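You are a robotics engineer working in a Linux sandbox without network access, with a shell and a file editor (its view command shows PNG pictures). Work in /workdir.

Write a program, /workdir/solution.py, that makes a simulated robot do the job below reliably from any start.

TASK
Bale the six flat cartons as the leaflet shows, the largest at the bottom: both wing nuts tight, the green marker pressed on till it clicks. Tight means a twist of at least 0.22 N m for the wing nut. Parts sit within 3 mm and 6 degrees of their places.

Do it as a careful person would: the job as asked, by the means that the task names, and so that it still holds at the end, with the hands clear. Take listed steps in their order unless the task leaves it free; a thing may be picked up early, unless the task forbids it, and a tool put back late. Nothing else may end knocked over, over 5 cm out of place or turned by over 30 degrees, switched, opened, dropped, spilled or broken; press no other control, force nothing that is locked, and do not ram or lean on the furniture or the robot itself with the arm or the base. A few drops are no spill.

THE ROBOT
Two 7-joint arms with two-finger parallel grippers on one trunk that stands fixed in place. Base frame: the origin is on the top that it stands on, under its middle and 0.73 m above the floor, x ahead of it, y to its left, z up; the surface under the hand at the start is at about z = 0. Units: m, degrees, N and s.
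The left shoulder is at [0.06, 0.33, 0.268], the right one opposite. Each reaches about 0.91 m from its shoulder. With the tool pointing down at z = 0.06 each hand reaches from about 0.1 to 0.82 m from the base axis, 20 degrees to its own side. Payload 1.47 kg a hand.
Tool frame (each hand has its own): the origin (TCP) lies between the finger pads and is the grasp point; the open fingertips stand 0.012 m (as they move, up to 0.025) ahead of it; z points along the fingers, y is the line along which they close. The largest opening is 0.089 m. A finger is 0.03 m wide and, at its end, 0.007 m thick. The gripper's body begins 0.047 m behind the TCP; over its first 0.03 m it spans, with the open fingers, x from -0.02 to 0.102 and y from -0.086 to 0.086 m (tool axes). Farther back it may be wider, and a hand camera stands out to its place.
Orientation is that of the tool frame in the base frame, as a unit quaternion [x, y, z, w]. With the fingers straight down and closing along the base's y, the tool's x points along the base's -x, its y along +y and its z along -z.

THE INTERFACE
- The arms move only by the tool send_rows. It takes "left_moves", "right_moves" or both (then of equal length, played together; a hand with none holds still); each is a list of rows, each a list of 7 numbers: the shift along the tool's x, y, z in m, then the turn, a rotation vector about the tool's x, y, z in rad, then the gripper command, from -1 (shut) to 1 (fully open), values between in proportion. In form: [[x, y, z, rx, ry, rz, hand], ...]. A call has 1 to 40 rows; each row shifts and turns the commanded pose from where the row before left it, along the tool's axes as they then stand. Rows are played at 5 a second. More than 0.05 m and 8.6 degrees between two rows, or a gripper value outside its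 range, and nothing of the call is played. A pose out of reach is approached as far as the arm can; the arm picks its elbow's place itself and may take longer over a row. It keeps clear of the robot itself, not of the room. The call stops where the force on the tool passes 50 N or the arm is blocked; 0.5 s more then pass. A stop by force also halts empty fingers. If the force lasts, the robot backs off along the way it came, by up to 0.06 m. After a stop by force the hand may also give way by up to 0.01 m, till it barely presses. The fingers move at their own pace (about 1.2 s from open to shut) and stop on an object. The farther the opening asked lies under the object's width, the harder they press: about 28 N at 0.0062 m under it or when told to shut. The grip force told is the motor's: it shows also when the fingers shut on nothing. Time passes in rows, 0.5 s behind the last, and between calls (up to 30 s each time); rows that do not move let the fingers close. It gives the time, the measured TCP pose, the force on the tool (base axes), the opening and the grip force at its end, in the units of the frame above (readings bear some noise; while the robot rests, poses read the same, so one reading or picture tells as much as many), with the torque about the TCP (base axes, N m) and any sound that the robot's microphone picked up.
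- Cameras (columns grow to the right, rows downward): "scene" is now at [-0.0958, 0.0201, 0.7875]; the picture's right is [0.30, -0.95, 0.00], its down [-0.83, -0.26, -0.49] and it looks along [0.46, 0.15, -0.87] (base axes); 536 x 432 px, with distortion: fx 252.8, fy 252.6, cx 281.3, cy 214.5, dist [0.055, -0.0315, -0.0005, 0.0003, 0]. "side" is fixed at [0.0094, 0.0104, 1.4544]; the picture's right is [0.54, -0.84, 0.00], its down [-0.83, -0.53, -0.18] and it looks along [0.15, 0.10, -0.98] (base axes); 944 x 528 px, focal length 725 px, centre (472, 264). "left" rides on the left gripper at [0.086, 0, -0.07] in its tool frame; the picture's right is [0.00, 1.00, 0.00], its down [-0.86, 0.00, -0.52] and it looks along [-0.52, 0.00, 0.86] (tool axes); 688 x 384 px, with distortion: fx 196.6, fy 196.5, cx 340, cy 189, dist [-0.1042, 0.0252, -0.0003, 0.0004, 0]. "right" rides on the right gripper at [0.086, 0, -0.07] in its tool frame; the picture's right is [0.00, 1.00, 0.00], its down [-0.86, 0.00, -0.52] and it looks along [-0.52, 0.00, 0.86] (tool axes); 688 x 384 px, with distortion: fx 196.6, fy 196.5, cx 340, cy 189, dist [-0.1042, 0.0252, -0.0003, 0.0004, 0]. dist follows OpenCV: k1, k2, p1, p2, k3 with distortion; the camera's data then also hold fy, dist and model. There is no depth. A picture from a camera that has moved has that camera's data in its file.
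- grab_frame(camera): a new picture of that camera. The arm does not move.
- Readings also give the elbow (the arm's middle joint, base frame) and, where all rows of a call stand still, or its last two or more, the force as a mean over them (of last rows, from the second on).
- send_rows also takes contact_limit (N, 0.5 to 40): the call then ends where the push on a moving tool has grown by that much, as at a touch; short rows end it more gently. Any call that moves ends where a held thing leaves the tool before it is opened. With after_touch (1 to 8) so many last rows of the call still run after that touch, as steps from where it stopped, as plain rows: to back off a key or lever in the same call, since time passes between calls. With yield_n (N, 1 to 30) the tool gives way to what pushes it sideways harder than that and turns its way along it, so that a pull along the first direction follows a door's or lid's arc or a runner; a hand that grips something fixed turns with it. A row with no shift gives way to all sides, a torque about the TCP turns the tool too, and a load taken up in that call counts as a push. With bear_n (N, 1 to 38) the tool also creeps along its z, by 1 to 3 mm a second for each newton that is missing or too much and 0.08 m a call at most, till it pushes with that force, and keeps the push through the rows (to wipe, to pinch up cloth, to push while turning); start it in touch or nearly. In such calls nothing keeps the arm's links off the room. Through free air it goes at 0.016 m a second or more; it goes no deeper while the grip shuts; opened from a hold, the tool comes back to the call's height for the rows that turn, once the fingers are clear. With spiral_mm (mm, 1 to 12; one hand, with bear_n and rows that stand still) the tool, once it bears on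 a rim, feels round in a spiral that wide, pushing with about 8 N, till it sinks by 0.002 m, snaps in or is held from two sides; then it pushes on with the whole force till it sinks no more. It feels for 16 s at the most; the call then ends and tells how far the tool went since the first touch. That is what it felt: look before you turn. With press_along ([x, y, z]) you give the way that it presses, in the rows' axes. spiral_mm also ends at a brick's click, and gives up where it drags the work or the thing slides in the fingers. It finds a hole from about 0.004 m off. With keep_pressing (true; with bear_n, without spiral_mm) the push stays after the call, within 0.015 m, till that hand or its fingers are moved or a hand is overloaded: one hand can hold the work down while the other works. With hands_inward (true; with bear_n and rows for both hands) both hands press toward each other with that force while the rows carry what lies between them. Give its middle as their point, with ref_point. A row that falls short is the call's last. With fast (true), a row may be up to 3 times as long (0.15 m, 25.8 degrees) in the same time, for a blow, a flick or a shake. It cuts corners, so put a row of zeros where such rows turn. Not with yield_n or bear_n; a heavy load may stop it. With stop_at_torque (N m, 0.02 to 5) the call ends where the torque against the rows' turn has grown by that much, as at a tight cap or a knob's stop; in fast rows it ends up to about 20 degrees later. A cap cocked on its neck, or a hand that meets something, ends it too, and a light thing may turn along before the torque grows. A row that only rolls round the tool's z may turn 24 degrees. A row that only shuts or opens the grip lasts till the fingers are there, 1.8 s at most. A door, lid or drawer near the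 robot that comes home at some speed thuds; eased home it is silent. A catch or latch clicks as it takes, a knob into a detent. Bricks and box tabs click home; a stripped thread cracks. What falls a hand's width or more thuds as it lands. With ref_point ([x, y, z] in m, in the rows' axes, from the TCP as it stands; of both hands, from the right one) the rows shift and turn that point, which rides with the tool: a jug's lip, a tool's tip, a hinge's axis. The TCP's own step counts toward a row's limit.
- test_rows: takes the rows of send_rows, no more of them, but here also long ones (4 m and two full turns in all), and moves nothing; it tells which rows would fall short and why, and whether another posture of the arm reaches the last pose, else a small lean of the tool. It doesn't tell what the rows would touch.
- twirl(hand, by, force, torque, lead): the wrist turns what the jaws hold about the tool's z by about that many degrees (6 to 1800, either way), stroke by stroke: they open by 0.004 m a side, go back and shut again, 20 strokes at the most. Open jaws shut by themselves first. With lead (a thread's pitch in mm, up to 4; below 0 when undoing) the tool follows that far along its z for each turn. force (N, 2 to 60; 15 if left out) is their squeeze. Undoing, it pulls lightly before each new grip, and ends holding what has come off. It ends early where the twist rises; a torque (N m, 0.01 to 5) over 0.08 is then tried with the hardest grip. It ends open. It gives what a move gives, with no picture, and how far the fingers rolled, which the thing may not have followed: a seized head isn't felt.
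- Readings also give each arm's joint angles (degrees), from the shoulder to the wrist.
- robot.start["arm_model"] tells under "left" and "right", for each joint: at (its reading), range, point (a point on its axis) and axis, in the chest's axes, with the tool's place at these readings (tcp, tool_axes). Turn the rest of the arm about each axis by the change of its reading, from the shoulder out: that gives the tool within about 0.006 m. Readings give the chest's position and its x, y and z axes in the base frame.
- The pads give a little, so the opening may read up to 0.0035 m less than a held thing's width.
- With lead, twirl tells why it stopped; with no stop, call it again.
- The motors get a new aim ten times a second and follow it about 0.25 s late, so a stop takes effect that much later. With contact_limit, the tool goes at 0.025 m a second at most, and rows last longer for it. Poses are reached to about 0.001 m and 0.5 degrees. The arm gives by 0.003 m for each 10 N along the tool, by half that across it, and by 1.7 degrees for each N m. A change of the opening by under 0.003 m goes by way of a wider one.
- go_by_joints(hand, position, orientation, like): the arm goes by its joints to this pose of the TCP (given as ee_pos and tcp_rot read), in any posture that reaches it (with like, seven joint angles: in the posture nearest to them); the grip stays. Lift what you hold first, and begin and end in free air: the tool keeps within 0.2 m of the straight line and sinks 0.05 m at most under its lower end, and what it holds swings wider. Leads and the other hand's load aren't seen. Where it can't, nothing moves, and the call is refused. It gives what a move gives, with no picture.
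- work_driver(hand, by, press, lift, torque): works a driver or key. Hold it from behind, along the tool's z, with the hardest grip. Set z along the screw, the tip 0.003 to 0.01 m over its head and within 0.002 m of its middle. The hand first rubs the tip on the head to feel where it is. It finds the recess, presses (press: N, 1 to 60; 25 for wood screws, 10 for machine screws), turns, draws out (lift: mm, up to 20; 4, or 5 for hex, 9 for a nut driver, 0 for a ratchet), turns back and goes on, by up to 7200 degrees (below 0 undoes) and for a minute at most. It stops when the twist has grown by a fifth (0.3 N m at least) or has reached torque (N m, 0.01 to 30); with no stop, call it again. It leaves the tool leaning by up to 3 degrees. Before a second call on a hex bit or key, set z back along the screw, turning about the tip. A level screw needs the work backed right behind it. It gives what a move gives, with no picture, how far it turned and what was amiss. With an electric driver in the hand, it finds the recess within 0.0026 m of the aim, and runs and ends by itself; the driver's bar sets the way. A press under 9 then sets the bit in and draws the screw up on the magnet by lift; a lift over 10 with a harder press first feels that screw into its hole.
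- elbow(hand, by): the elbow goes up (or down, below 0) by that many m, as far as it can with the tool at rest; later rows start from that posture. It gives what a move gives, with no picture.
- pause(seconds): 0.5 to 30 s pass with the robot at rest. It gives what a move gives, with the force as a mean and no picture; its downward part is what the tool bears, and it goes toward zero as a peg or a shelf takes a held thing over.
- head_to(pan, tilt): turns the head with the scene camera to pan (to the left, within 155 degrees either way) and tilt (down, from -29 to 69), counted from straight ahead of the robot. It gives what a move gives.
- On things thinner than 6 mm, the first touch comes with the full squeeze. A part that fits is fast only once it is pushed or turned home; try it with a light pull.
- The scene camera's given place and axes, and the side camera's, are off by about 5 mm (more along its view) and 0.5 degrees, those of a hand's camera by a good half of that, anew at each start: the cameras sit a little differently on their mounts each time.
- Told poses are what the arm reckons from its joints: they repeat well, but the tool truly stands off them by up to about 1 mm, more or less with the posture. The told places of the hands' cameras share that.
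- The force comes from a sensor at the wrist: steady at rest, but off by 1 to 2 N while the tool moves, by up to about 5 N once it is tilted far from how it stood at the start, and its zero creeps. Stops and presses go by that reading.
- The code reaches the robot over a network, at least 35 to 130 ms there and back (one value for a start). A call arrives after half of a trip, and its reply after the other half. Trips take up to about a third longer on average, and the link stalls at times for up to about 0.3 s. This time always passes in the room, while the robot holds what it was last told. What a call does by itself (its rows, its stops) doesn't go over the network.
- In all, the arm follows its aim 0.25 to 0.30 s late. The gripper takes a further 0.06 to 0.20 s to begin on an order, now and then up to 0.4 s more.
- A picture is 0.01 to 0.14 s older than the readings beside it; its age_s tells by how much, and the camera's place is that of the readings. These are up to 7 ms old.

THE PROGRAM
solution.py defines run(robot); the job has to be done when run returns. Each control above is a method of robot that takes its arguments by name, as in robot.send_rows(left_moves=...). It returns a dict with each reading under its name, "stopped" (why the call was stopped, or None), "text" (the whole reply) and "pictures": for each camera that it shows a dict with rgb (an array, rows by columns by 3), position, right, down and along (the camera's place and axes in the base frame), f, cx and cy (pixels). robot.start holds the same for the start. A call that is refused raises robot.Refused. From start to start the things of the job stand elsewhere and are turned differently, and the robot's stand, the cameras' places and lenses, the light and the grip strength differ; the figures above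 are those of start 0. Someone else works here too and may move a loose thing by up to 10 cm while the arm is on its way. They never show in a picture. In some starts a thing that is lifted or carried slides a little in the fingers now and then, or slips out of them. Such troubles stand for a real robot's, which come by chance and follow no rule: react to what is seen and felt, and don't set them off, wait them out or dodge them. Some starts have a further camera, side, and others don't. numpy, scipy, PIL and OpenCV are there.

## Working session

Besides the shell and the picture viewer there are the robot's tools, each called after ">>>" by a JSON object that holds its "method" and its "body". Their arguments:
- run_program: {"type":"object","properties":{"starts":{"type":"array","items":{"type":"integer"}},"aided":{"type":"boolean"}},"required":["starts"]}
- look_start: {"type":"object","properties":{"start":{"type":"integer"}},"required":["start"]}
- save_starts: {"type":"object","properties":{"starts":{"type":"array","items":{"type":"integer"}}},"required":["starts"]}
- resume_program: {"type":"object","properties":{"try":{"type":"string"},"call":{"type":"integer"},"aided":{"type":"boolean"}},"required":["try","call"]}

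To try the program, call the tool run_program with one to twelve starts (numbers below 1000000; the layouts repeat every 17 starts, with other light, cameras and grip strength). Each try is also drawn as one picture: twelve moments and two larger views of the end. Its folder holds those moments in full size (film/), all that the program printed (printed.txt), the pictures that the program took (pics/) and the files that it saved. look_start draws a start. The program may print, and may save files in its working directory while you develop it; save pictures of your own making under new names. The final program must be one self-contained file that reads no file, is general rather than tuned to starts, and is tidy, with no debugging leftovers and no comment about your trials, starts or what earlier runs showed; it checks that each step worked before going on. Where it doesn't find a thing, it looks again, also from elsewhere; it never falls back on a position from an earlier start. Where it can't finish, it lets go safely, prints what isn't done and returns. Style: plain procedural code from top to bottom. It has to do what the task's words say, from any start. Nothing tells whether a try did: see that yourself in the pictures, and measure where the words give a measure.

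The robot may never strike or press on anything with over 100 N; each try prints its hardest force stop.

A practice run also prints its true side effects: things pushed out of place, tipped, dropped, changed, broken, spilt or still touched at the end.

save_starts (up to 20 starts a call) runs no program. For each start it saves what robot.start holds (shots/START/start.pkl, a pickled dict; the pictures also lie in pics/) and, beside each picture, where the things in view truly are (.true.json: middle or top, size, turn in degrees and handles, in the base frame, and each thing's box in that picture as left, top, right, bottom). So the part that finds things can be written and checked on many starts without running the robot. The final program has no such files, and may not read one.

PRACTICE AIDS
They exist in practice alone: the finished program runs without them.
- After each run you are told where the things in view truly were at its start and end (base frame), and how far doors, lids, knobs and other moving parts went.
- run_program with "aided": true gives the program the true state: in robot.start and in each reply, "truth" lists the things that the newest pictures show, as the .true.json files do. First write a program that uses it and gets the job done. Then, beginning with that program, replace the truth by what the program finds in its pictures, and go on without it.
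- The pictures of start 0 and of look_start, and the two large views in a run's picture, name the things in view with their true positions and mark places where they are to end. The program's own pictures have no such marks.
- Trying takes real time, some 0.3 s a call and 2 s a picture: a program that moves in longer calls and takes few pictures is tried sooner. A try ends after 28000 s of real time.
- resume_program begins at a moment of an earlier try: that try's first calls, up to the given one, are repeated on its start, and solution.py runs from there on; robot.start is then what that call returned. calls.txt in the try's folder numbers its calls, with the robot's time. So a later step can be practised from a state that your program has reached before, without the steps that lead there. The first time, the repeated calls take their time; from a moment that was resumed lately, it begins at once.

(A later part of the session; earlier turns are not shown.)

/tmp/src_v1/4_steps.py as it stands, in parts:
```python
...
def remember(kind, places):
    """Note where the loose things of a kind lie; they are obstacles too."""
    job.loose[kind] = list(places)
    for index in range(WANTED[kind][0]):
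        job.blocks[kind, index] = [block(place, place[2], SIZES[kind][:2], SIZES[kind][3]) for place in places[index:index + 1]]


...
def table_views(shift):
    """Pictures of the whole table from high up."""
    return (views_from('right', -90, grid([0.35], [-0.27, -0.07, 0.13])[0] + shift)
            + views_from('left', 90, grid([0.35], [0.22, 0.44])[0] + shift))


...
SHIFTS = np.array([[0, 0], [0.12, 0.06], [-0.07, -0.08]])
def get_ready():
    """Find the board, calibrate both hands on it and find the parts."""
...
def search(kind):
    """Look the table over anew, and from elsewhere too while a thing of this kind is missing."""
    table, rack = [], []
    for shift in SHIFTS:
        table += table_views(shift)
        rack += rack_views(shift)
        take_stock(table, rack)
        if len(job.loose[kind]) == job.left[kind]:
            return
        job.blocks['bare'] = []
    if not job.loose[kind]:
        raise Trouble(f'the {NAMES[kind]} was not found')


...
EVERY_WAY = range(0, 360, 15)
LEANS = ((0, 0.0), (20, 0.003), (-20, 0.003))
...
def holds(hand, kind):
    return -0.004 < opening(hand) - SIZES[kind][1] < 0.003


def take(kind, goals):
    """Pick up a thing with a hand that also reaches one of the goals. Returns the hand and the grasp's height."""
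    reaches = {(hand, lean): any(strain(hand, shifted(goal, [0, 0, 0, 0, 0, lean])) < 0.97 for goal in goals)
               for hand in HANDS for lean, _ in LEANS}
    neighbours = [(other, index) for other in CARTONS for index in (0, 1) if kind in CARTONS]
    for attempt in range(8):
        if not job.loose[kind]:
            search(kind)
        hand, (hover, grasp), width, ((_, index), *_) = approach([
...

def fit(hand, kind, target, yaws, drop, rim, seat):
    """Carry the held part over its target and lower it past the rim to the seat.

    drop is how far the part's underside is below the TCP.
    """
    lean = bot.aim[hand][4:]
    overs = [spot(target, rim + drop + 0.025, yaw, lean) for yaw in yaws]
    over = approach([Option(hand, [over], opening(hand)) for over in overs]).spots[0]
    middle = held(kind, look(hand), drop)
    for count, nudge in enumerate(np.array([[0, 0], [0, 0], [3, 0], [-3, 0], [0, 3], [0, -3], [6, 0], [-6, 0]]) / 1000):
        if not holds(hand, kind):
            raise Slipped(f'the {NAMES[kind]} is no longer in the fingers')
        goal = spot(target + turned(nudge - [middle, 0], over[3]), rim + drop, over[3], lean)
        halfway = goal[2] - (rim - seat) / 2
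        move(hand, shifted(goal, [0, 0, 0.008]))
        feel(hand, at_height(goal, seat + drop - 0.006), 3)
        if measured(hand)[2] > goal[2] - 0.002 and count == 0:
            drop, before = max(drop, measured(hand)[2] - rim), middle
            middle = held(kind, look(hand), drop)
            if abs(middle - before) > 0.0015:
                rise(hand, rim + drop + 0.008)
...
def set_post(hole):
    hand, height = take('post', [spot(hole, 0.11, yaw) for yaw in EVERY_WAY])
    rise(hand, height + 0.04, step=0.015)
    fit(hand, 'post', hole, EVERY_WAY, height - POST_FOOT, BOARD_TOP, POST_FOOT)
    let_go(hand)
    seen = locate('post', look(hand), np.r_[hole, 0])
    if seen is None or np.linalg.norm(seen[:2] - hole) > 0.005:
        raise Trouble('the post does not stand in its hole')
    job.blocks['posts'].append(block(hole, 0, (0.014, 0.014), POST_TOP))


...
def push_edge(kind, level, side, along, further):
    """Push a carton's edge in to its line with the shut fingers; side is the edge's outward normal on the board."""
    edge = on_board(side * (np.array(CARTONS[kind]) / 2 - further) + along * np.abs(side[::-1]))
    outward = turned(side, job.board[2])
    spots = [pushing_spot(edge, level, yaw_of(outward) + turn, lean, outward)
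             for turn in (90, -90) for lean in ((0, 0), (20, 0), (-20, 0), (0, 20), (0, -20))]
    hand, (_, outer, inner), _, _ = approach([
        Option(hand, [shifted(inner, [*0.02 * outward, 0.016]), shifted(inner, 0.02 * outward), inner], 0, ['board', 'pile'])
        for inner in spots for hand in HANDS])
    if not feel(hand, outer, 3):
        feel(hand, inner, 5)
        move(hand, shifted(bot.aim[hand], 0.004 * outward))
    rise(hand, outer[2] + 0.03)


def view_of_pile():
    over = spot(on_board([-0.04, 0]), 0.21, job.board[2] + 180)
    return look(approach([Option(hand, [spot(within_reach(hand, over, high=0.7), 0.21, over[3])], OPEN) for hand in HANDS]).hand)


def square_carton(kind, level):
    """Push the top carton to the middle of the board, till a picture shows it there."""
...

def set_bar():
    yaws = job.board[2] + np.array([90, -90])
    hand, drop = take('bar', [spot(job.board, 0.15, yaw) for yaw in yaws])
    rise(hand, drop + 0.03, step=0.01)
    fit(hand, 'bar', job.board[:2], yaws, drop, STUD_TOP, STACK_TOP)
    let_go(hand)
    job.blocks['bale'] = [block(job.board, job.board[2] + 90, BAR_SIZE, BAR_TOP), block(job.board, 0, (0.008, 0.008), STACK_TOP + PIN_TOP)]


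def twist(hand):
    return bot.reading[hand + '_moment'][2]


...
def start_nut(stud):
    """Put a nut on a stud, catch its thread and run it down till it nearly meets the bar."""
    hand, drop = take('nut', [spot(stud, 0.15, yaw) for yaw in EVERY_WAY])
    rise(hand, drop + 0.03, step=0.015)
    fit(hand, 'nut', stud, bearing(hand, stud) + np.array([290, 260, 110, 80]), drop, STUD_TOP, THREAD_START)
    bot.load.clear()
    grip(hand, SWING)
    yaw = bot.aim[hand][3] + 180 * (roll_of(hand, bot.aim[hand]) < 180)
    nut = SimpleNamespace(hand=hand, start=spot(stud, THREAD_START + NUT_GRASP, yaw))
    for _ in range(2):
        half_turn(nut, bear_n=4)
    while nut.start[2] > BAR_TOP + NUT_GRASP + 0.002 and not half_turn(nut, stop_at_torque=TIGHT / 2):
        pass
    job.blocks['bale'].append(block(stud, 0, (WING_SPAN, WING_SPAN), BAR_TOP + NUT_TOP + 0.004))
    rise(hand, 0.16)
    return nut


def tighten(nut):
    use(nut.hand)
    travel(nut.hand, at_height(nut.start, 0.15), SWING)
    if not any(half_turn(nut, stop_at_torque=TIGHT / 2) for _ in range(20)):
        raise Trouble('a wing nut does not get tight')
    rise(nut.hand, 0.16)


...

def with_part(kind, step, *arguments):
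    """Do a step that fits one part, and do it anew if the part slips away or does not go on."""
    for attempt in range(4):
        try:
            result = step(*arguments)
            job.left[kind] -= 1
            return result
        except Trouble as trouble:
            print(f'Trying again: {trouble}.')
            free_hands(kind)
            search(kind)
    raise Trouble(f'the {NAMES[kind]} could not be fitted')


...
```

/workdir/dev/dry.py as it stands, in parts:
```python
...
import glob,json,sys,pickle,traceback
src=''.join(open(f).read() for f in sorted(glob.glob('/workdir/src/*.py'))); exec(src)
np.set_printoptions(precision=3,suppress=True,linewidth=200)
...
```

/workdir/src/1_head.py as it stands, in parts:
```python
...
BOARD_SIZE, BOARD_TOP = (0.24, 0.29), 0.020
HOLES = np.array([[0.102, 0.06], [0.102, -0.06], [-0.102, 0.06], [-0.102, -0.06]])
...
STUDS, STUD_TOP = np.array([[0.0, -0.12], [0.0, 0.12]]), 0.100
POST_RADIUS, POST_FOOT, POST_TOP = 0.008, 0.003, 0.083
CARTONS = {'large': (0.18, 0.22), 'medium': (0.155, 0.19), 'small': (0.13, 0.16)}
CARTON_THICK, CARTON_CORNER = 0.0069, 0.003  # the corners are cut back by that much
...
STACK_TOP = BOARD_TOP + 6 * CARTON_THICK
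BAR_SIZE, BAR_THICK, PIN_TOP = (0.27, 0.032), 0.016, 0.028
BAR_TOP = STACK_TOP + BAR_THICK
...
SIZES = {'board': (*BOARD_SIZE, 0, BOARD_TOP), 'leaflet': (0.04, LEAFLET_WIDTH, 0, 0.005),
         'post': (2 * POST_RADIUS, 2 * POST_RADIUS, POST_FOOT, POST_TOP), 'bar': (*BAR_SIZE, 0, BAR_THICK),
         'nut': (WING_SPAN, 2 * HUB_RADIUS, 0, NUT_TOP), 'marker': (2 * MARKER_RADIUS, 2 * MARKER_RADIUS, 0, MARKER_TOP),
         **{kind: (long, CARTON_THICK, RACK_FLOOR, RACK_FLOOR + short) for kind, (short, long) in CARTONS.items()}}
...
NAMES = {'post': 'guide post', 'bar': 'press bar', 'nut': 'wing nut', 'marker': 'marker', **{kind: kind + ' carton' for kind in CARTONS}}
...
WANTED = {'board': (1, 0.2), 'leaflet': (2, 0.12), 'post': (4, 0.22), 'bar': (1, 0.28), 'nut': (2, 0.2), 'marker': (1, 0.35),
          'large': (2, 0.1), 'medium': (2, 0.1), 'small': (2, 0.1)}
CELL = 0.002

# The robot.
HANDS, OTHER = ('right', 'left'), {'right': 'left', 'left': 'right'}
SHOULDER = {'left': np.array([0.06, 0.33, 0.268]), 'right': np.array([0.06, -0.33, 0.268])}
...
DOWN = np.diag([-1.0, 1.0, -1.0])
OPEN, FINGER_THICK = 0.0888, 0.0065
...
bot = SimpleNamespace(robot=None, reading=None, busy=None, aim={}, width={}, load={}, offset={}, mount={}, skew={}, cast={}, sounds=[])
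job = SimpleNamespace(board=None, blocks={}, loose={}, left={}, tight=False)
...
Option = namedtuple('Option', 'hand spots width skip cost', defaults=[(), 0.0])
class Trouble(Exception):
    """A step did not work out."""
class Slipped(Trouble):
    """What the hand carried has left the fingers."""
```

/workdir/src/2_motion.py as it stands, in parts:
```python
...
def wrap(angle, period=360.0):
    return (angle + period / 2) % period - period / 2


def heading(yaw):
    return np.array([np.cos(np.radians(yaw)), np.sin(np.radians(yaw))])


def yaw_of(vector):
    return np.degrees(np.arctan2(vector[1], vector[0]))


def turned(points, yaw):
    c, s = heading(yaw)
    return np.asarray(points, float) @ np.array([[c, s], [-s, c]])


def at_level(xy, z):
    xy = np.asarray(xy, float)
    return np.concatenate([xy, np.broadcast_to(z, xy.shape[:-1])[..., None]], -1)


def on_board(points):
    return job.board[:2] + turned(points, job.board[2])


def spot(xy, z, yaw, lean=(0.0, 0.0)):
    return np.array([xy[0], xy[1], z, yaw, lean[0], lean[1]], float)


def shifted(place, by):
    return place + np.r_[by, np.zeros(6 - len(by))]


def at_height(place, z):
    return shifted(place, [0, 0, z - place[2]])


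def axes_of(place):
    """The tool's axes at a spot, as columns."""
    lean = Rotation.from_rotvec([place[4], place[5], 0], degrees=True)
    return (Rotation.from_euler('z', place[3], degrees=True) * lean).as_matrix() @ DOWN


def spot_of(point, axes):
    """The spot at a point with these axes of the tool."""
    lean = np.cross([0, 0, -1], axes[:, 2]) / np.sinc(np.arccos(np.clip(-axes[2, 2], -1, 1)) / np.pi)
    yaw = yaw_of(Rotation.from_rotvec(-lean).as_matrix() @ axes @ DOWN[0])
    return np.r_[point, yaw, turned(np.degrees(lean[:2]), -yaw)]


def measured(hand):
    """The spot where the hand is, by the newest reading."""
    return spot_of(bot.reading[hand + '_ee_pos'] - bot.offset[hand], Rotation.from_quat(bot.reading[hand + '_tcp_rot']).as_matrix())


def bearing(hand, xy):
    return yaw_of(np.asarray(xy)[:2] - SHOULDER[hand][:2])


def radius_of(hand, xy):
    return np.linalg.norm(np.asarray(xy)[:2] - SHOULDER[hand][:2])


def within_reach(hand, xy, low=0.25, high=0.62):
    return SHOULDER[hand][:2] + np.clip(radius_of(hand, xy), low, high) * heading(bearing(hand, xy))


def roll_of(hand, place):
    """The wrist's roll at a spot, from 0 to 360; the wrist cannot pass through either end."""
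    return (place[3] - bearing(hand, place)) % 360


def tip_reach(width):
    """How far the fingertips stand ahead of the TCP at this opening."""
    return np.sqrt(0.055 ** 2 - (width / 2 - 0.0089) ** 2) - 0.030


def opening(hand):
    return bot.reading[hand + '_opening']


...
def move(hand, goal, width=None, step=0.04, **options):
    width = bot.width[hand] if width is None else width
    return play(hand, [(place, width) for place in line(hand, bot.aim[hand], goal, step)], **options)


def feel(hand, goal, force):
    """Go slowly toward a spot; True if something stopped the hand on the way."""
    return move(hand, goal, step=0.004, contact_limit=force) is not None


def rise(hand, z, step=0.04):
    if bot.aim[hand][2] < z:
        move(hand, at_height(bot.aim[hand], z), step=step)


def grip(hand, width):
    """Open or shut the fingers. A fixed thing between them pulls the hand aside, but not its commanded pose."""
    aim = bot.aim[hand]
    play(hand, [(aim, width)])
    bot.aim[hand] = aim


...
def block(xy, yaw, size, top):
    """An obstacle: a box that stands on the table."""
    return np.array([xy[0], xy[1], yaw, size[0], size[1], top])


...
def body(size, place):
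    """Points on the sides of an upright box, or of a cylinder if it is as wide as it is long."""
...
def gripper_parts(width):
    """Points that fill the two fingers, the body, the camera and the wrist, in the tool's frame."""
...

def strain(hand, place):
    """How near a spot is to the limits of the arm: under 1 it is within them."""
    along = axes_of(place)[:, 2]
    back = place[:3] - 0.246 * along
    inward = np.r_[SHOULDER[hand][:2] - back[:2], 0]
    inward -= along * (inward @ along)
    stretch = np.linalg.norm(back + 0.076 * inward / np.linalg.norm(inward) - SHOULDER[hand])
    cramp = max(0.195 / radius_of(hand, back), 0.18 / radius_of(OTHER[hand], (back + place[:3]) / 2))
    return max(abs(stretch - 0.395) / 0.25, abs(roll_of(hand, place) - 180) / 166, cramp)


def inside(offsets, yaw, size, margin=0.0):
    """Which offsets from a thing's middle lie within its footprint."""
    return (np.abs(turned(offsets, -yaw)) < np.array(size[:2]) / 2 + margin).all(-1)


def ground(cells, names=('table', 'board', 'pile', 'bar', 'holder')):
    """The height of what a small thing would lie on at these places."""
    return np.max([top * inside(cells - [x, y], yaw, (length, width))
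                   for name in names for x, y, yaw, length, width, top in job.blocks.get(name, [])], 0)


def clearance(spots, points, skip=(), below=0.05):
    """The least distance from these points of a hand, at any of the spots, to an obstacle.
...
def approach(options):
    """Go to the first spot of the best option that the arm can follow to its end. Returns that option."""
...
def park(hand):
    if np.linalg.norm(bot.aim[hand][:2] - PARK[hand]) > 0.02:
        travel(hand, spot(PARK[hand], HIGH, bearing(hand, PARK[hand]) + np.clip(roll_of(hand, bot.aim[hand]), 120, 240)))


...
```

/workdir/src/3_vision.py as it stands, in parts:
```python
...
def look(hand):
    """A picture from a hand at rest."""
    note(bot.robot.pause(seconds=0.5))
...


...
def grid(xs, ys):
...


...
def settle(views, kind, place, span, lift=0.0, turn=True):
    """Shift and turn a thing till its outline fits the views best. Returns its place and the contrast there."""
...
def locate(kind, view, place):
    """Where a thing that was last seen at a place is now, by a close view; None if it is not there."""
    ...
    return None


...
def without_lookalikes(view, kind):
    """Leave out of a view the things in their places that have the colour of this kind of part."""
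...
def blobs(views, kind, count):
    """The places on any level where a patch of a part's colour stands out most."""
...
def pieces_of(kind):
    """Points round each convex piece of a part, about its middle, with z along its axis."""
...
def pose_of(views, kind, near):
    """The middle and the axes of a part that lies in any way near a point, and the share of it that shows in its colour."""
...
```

```bash
cd /workdir && python - <<'E'
def sub(p, a, b, n=1):
    s=open(p).read(); assert s.count(a)>=1, (p,a); open(p,'w').write(s.replace(a,b) if n==0 else s.replace(a,b,n))
def between(p,a,b,new):
    s=open(p).read(); i=s.index(a); j=s.index(b,i); open(p,'w').write(s[:i]+new+s[j:])
H,M,V,S=['/workdir/src/'+f for f in ('1_head.py','2_motion.py','3_vision.py','4_steps.py')]
between(M,"def strain(hand, place):","def inside(",'''def strain(hand, place):
    """How near a spot is to the limits of the arm, with its elbow up: under 1 it is within them."""
    camera, _, along = axes_of(place).T
    back = place[:3] - 0.246 * along
    forearm = np.r_[heading(bearing(hand, back)), 0]
    for _ in range(3):  # the wrist's middle lies off the tool's axis, on the side that the forearm comes from
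        outward = forearm - along * (forearm @ along)
        outward /= np.linalg.norm(outward)
        arm = back - 0.076 * outward - SHOULDER[hand]
        stretch = np.linalg.norm(arm)
        slope = np.arcsin(arm[2] / stretch) - np.arccos(min((stretch ** 2 + 0.035) / (0.703 * stretch), 1)) - 0.22
        forearm = np.r_[np.cos(slope) * heading(yaw_of(arm)), np.sin(slope)]
    bend, spin = np.degrees(np.arccos(np.clip([forearm @ along, camera @ outward], -1, 1)))
    cramp = max(0.195 / radius_of(hand, back), 0.18 / radius_of(OTHER[hand], (back + place[:3]) / 2))
    return max(abs(stretch - 0.395) / 0.25, max(spin, abs(roll_of(hand, place) - 180)) / 166, (70 - bend) / 60, cramp)


''')
sub(M,"names=('table', 'board', 'pile', 'bar', 'holder')","names=('table', 'board', 'holder', 'pile', 'bar', ('bar', 0))")
between(S,"def take(kind, goals):","def fit(hand",'''def taking_options(kind, index, place):
    neighbours = [(other, slot) for other in CARTONS for slot in (0, 1) if kind in CARTONS]
    return [Option(hand, [shifted(grasp, [0, 0, 0.07]), grasp], width, [(kind, index), *neighbours], 0.02 * abs(grasp[5]))
            for grasp, width in grasps(kind, place) for hand in HANDS]


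def take(kind, goals):
    """Pick up a waiting thing with a hand that also reaches one of the goals. Returns the hand and the grasp's height."""
    reaches = {(hand, lean): any(strain(hand, shifted(goal, [0, 0, 0, 0, 0, lean])) < 0.97 for goal in goals)
               for hand in HANDS for lean, _ in LEANS}
    for attempt in range(6):
        if not job.loose[kind]:
            break
        hand, (hover, grasp), width, ((_, index), *_), _ = approach([
            option for index, place in enumerate(job.loose[kind]) for option in taking_options(kind, index, place)
            if reaches[option.hand, option.spots[0][5]]])
        others = list(job.loose[kind])
        place = others.pop(index)
        seen = locate(kind, look(hand), place)
        if seen is None:
            job.blocks['bare'].append(block(place, 0, (0.002, 0.002), 0))
            search(kind)
            continue
        remember(kind, [seen] + others)
        turn = wrap(seen[2] - place[2], 180)
        if np.linalg.norm(seen[:2] - place[:2]) > 0.006 or abs(turn) > 5:
            continue
        grasp = spot(seen[:2] + turned(grasp[:2] - place[:2], turn), grasp[2], grasp[3] + turn, grasp[4:])
        move(hand, shifted(grasp, [0, 0, 0.045]))
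        if not feel(hand, grasp, 5):
            height = measured(hand)[2]
            grip(hand, 0)
            if holds(hand, kind):
                remember(kind, others)
                sagged = np.subtract(SIZES[kind], (0, 0, 0.012, 0))
                bot.load[hand] = (body(sagged, seen) - grasp[:3]) @ axes_of(grasp)
                return hand, height
        grip(hand, width)
        rise(hand, hover[2])
    raise Trouble(f'the {NAMES[kind]} could not be picked up')


def let_go(hand):
    bot.load.clear()
    grip(hand, opening(hand) + 0.018)
    rise(hand, bot.aim[hand][2] + 0.05)


''')
sub(S,'''        if not holds(hand, kind):
            raise Slipped(f'the {NAMES[kind]} is no longer in the fingers')
        goal''','''        goal''')
sub(S,'''    if not holds(hand, kind):
        raise Slipped('the carton is no longer in the fingers')
''','')
sub(S,'''        raise Trouble('the post does not stand in its hole')
    job.blocks['posts'].append(block(hole, 0, (0.014, 0.014), POST_TOP))
''','''        raise Trouble('the post does not stand in its hole')
''')
sub(S,'''    hand, (_, outer, inner), _, _ = approach([
        Option(hand, [shifted(inner, [*0.02 * outward, 0.016]), shifted(inner, 0.02 * outward), inner], 0, ['board', 'pile'])
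        for inner in spots for hand in HANDS])
''','''    hand, (_, outer, inner) = approach([
        Option(hand, [shifted(inner, [*0.02 * outward, 0.016]), shifted(inner, 0.02 * outward), inner], 0, ['pile'],
               0.02 * np.hypot(*inner[4:])) for inner in spots for hand in HANDS])[:2]
''')
between(S,"def set_bar():","def twist(hand):",'''def set_bar():
    yaws = job.board[2] + np.array([90, -90])
    hand, drop = take('bar', [spot(job.board, 0.15, yaw) for yaw in yaws])
    rise(hand, drop + 0.03, step=0.01)
    fit(hand, 'bar', job.board[:2], yaws, drop, STUD_TOP, STACK_TOP)
    let_go(hand)
    seen, score = settle([view_of_pile()], 'bar', job.board + [0, 0, 90], 0.008, STACK_TOP)
    if score < WANTED['bar'][1] or np.linalg.norm(seen[:2] - job.board[:2]) > 0.005 or abs(seen[2] - job.board[2] - 90) > 2:
        raise Trouble('the press bar does not lie on the studs')


''')
sub(S,"job.blocks['bale'].append(block(stud,","job.blocks['nuts'].append(block(stud,")
s=open(S).read(); i=s.index("def with_part(kind")
open(S,'w').write(s[:i].rstrip()+'\n\n\n')
open('/workdir/src/5_rescue.py','w').write('''# ---------------------------------------------------------------- getting a fallen part back

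def close_views(kind, point):
    """Pictures of a point from three sides."""
    views = []
    for wrist in (70, 180, 290):
        places = {hand: within_reach(hand, point, high=0.66) for hand in HANDS}
        lowest = point[2] + (0.18 if kind == 'bar' else 0.115)
        hand = approach([Option(hand, [spot(xy, lowest + higher, bearing(hand, xy) + wrist + aside)], OPEN,
                                cost=5 * higher + 0.003 * abs(aside) + 8 * np.linalg.norm(xy - point[:2]))
                         for hand, xy in places.items() for higher in (0, 0.04, 0.08, 0.13, 0.19) for aside in (0, 30, -30)]).hand
        views.append(without_lookalikes(look(hand), kind))
    return views


def leads(kind, hint):
    """Points where a missing part may be: the hinted one, then whatever pictures from high up suggest."""
    if hint is not None:
        yield hint
    views = []
    for shift in SHIFTS:
        views += [without_lookalikes(view, kind) for view in table_views(shift)]
        fits = [pose_of(views[-5:], kind, point) for point in blobs(views, kind, 6)]
        yield from [middle for middle, _, share in sorted(fits, key=lambda fit: -fit[2])[:3] if share > SHOWN / 3]


def track_down(kind, hint):
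    """The middle and the axes of a missing part."""
    for point in leads(kind, hint):
        middle, axes, share = pose_of(close_views(kind, point), kind, point)
        if share > SHOWN:
            return middle, axes
    raise Trouble(f'the {NAMES[kind]} was not found')


def pinches(kind):
    """How a part can be pinched, in its own frame: (the way the fingers close, the width, the point between them, the leans)."""
    width, leans = SIZES[kind][1], (0, -15, 15, -30, 30)
    if kind == 'nut':
        return ([(np.r_[heading(yaw), 0], width, (0, 0, -0.005), leans) for yaw in (90, 270)]
                + [(np.r_[heading(yaw + off), 0], 0.043, (0, 0, 0.008), (0,)) for yaw in (0, 180) for off in (21, -21)])
    if kind == 'bar':
        return [(np.r_[heading(yaw), 0], width, (x, 0, 0), leans) for yaw in (90, 270) for x in (0.02, -0.02, 0.035, -0.035)]
    ups = (0.025, -0.025, 0.012, -0.012) if kind == 'post' else (0,)
    return ([(np.r_[heading(yaw), 0], width, (0, 0, up), leans) for yaw in EVERY_WAY for up in ups]
            + [(np.array([0, 0, end]), SIZES[kind][3] - SIZES[kind][2], (0, 0, 0), leans) for end in (1, -1)])


def righting(kind, load, axis, width):
    """The lean of the hand that sets a held part down most nearly upright, and the tilt that is left."""
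    gripper, best = np.vstack(gripper_parts(width)), (0.0, 180.0)
    axis = axis * np.sign(axis[0] - axis[2]) if kind == 'post' else axis
    wanted = np.degrees(np.arctan2(axis[0], -axis[2]))
    for lean in sorted(np.clip([wanted, *range(-30, 71, 5)], -30, 70), key=lambda lean: abs(wrap(lean - wanted))):
        up = axes_of(spot((0, 0), 0, 0, (0, lean)))[2]
        if (gripper @ up).min() > (load @ up).min() + 0.001:
            return lean, np.degrees(np.arccos(np.clip(axis @ up, -1, 1)))
    return best


def rescuing_options(kind, middle, axes, random):
    """The ways to take a part however it lies; those that can then stand it up cost least."""
    points = np.vstack(pieces_of(kind)) @ axes.T + middle
    underside = max(points[:, 2].min(), ground(middle[:2]))
    options = []
    for closing, width, point, leans in pinches(kind):
        across, point = axes @ closing, middle + axes @ point
        if abs(across[2]) > (0.2 if len(leans) == 1 else 0.55):
            continue
        for lean in leans:
            tool = Rotation.from_euler('ZXY', [yaw_of(across) - 90, np.degrees(np.arcsin(across[2])), lean], degrees=True).as_matrix() @ DOWN
            corner = np.array([-0.015 * lean / 30, -np.sign(across[2]) * width / 2, tip_reach(width)])
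            finger = np.vstack(gripper_parts(width + 0.014)[:2])
            for bite in (0.011, 0.005) if len(leans) > 1 else (0.02,):
                grasp = spot_of(point - tool @ (corner * [1, 0, 1]) - [0, 0, bite], tool)
                grasp[2] += max(underside + 0.0008 - (finger @ tool[2]).min() - grasp[2], 0)
                depth = tip_reach(width) - (point - grasp[:3]) @ tool[:, 2]
                _, tilt = righting(kind, (points - grasp[:3]) @ tool, axes[:, 2] @ tool, width)
                cost = ((tilt > TOPPLE[kind]) + 0.005 * tilt + 0.004 * abs(lean) + 0.5 * abs(across[2])
                        + 60 * max(0.008 - depth, 0) + 0.3 * random.random())
                options += [Option(hand, [shifted(grasp, [0, 0, 0.06]), grasp], min(width + 0.014, OPEN), cost=cost)
                            for hand in HANDS if depth > 0.003]
    return options, points


def set_down(hand, lean):
    """Set the held part on a free spot of the table beside the board. Returns the point where it was left."""
    cells = on_board(grid(np.arange(-0.08, 0.31, 0.03), np.arange(-0.38, -0.19, 0.03)).reshape(-1, 2))
    rooms = np.array([min(clearance([spot(xy, 0, 0)], np.zeros((1, 3)), ['table']), 0.09) for xy in cells])
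    load = bot.load[hand] @ axes_of(spot((0, 0), 0, 0, lean)).T
    downs = [(spot(cells[index] - turned(load.mean(0)[:2], yaw), 0.001 - load[:, 2].min(), yaw, lean), rooms[index])
             for index in np.argsort(-rooms)[:30] for yaw in EVERY_WAY]
    _, down = approach([Option(hand, [shifted(down, [0, 0, 0.03]), down], min(opening(hand) + 0.018, OPEN), ['table'],
                               np.linalg.norm(down[:2] - bot.aim[hand][:2]) - 10 * room) for down, room in downs]).spots
    feel(hand, shifted(down, [0, 0, -0.02]), 2)
    left_at = down[:3] + axes_of(down) @ bot.load[hand].mean(0)
    let_go(hand)
    rise(hand, 0.14)
    return left_at


def stand_up(kind, middle, axes, random):
    """Take a fallen part and set it down on the open table, as nearly upright as the hand can turn it."""
    options, points = rescuing_options(kind, middle, axes, random)
    hand, (hover, grasp), width = approach(options)[:3]
    move(hand, shifted(grasp, [0, 0, 0.035]))
    if feel(hand, grasp, 4) and measured(hand)[2] > grasp[2] + 0.003:
        raise Trouble(f'the fingers do not get down beside the {NAMES[kind]}')
    grip(hand, 0)
    if abs(opening(hand) + 0.014 - width) > 0.008:
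        grip(hand, width)
        raise Trouble(f'the {NAMES[kind]} is not between the fingers')
    bot.load[hand] = (points - grasp[:3]) @ axes_of(grasp)
    lean, _ = righting(kind, bot.load[hand], axes[:, 2] @ axes_of(grasp), opening(hand))
    rise(hand, hover[2], step=0.01)
    return set_down(hand, (0, lean))


def free_hands():
    """Set down what a hand still holds, and get it clear. Returns the point where a part was left, if any."""
    hand, left_at = bot.busy, None
    try:
        if hand in bot.load and opening(hand) > 0.002:
            rise(hand, bot.aim[hand][2] + 0.04, step=0.01)
            left_at = set_down(hand, bot.aim[hand][4:])
    except Trouble:
        if opening(hand) > 0.002:
            feel(hand, at_height(bot.aim[hand], 0.02), 3)
    bot.load.clear()
    grip(hand, min(opening(hand) + 0.01, OPEN))
    rise(hand, 0.16)
    return left_at


def rescue(kind, hint, seat, awkward):
    """Find a part that has gone astray and get it to stand where it can be taken like any other.

    Returns True if it turns out to stand at its seat already. An awkward one is moved at least once.
    """
    random = np.random.default_rng(int(bot.reading['clock']))
    for attempt in range(8):
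        middle, axes = track_down(kind, hint)
        length, width, foot, top = SIZES[kind]
        upright, level = (abs(axes[2, 2]) if kind == 'post' else axes[2, 2]) > 0.985, middle[2] - (top - foot) / 2
        place = np.r_[middle[:2], yaw_of(axes[:, 0]) * (length != width)]
        if upright and seat is not None and np.linalg.norm(np.r_[middle[:2], level] - seat) < 0.005:
            return True
        if upright and level < 0.007 and not awkward and max(map(merit, taking_options(kind, -1, place))) > 0:
            remember(kind, [place] + job.loose[kind])
            return False
        try:
            hint, awkward = stand_up(kind, middle, axes, random), False
        except Trouble as trouble:
            print(f'Trying again: {trouble}.')
            left_at = free_hands()
            hint = None if isinstance(trouble, Slipped) else middle if left_at is None else left_at
    raise Trouble(f'the {NAMES[kind]} could not be stood up again')


# ---------------------------------------------------------------- the job

def with_part(kind, step, *arguments, seat=None):
    """Do a step that fits one part, and do it anew if the part slips away or does not go on."""
    for attempt in range(6):
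        try:
            result = step(*arguments)
            break
        except Trouble as trouble:
            print(f'Trying again: {trouble}.')
        hint, result = free_hands(), None
        awkward = len(job.loose[kind]) == job.left[kind]
        if kind in CARTONS:
            search(kind)
            continue
        if awkward:
            hint = at_level(job.loose[kind][0][:2], 0.01)
            remember(kind, job.loose[kind][1:])
        if rescue(kind, hint, seat, awkward):
            break
    else:
        raise Trouble(f'the {NAMES[kind]} could not be fitted')
    job.left[kind] -= 1
    return result


def bale():
    get_ready()
    for hole in sorted(on_board(HOLES), key=lambda hole: radius_of('left', hole)):
        with_part('post', set_post, hole, seat=at_level(hole, POST_FOOT))
        job.blocks['posts'].append(block(hole, 0, (0.014, 0.014), POST_TOP))
    for count, kind in enumerate(['large', 'large', 'medium', 'medium', 'small', 'small']):
        level = BOARD_TOP + count * CARTON_THICK
        with_part(kind, lay_carton, kind, level)
        job.blocks['pile'].append(block(job.board, job.board[2], CARTONS[kind], level + CARTON_THICK))
        square_carton(kind, level)
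    with_part('bar', set_bar, seat=at_level(job.board[:2], STACK_TOP))
    job.blocks['bar'] = [block(job.board, job.board[2] + 90, BAR_SIZE, BAR_TOP)]
    job.blocks['pin'] = [block(job.board, 0, (0.008, 0.008), STACK_TOP + PIN_TOP)]
    first, second = [with_part('nut', start_nut, stud) for stud in on_board(STUDS)]
    for nut in (second, first, second):
        tighten(nut)
    job.tight = True
    with_part('marker', set_marker)


def run(robot):
    bot.robot, bot.reading, bot.busy = robot, robot.start, HANDS[0]
    for hand in HANDS:
        bot.offset[hand], bot.skew[hand], bot.mount[hand] = np.zeros(3), np.zeros(3), np.zeros(6)
        bot.aim[hand], bot.width[hand] = measured(hand), opening(hand)
    job.left = {kind: WANTED[kind][0] for kind in ('post', *CARTONS, 'bar', 'nut', 'marker')}
    job.blocks = {name: [] for name in ('holder', 'rack', 'posts', 'pile', 'nuts', 'bare')}
    job.blocks['table'] = [block((0, 0), 0, (3, 3), 0)]
    job.blocks['robot'] = ([block(xy, 0, (0.09, 0.09), 0.3) for xy in (*SHOULDER.values(), (0, 0))]
                           + [block(xy, 0, (0.11, 0.11), 0.015) for xy in SHOULDER.values()])
    try:
        bale()
        print('The bale is done.')
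    except (Trouble, robot.Refused) as trouble:
        undone = [f'fit {count} x {NAMES[kind]}' for kind, count in job.left.items() if count] + ['tighten the nuts'] * (not job.tight)
        print(f'Stopped: {trouble}. Not done: {", ".join(undone)}.')
    try:
        if bot.load or bot.aim[bot.busy][2] < 0.15:
            free_hands()
        for hand in HANDS:
            park(hand)
    except (Trouble, robot.Refused) as trouble:
        print(f'The hands stay where they are: {trouble}.')
''')
sub(H,"CELL = 0.002\n","SHOWN = 0.25  # the least share of a fallen part's outline that has to show in its colour\nTOPPLE = {'post': 4, 'bar': 10, 'nut': 36, 'marker': 42}  # the tilt from which a part still drops onto its underside\nCELL = 0.002\n")
sub(S,'''        job.blocks['bare'] = []
    if not job.loose[kind]:
        raise Trouble(f'the {NAMES[kind]} was not found')
''','''        job.blocks['bare'] = []
''')
E
cat dev/dry.py
```

```text
# offline planning check: perfect kinematics, no physics
import glob,json,sys,pickle,traceback
src=''.join(open(f).read() for f in sorted(glob.glob('/workdir/src/*.py'))); exec(src)
np.set_printoptions(precision=3,suppress=True,linewidth=200)
def layout(s):
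    ts={}
    for f in glob.glob(f'/workdir/shots/{s}/pics/*.true.json'):
        d=json.load(open(f)); d=d['things'] if isinstance(d,dict) else d
        for t in d: ts[(t['name'],tuple(t.get('centre',[])))]=t
    return list(ts.values())
TNAMES = {'post': 'guide post', 'bar': 'press bar', 'nut': 'wing nut', 'marker': 'bale marker', 'large': 'large flat', 'medium': 'medium flat', 'small': 'small flat', 'leaflet': 'leaflet'}
def T(kind): return [t for t in TR if TNAMES[kind] in t['name']]
def tplace(t): return np.array([*t['centre'][:2], t['yaw']])
LOG=[]; W={'left':0,'right':0}
def play(hand,path,**o):
    if not path: return
    st=max(strain(hand,p) for p,w in path)
    if st>1.02: LOG.append(f'STRAIN {st:.2f} {hand} {[f.name for f in traceback.extract_stack()[-5:-1]]}')
    bot.aim[hand]=path[-1][0].copy(); bot.width[hand]=path[-1][1]; N[0]+=len(path)
def measured(hand): return bot.aim[hand].copy()
def opening(hand): return max(bot.width[hand],0.0)
def holds(h,k): return True
def look(hand): return SimpleNamespace(hand=hand,place=measured(hand))
def feel(hand,goal,force):
    move(hand,goal); return traceback.extract_stack()[-2].name=='calibrate'
def raise_elbow(hand,goal): bot.aim[hand]=goal
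def fit_mount(*a): return BOARD()
def balance(v): pass
def in_reach(*a): return True
def BOARD(): return np.r_[np.mean([t['centre'][:2] for t in T('post')],0)+[.07,.285],0]
def locate(kind,view,place): return place
def held(*a): return 0
CNT=[0]
def off_centre(*a):
    CNT[0]+=1
    return np.ones(3)*[0,.004,-.004][CNT[0]%3]
def half_turn(nut,**o): move(nut.hand,nut.start,0.062); return True
def press(hand,f,**o): bot.sounds.append('x')
def find(views,kind,around=None):
    B=BOARD()
    if kind=='board': return [B]
    if kind=='leaflet':
        t=(T('leaflet') or [dict(centre=[0.6,0.33],yaw=-90)])[0]
        return [np.r_[np.array(t['centre'][:2])-0.0765*heading(t['yaw']+90),t['yaw']+90],B+[.225,-.78,0]]
    if kind in CARTONS: return [B+[0,y,0] for y in dict(small=(.206,.274),medium=(.24,.342),large=(.304,.372))[kind]]
    return [tplace(t)*[1,1,kind not in('post','marker')] for t in T(kind)]
_ap=approach
def approach(options):
    r=_ap(options); room=clearance(r.spots,hand_points(r.hand,r.width),r.skip); fr=traceback.extract_stack()
    st=max(strain(r[0],p) for p in r[1])
    if room<0.005 or r[1][0][5] or st>.93: LOG.append(f'{fr[-3].name}/{fr[-2].name} {r[0]} {r[1][-1]} room {room:.4f} strain {st:.2f}')
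    return r
def search(kind): raise KeyError(sys.exc_info()[1])
def free_hands(kind): pass
def grip(hand,w): bot.width[hand]=w
class R:
    Refused=KeyError
if __name__=='__main__':
  for s in map(int,sys.argv[1:]) if len(sys.argv)>1 else range(17):
    TR=layout(s); job.blocks.clear(); bot.load.clear(); job.loose.clear(); bot.busy=None; job.board=None; LOG.clear(); N=[0]; CNT[0]=0
    bot.reading={h+k:v for h in HANDS for k,v in (('_elbow',[0,0,1]),('_joint angles',[0]*7))}
    for h in HANDS: bot.aim[h]=spot(PARK[h],HIGH,0); bot.width[h]=OPEN
    R.start=bot.reading
    try: run(R); res='ok'
    except Exception as e: res=repr(e)+str([f.name for f in traceback.extract_tb(e.__traceback__)][2:])
    print(s,res,N); 
    for l in dict.fromkeys(LOG): print('    ',l)
```

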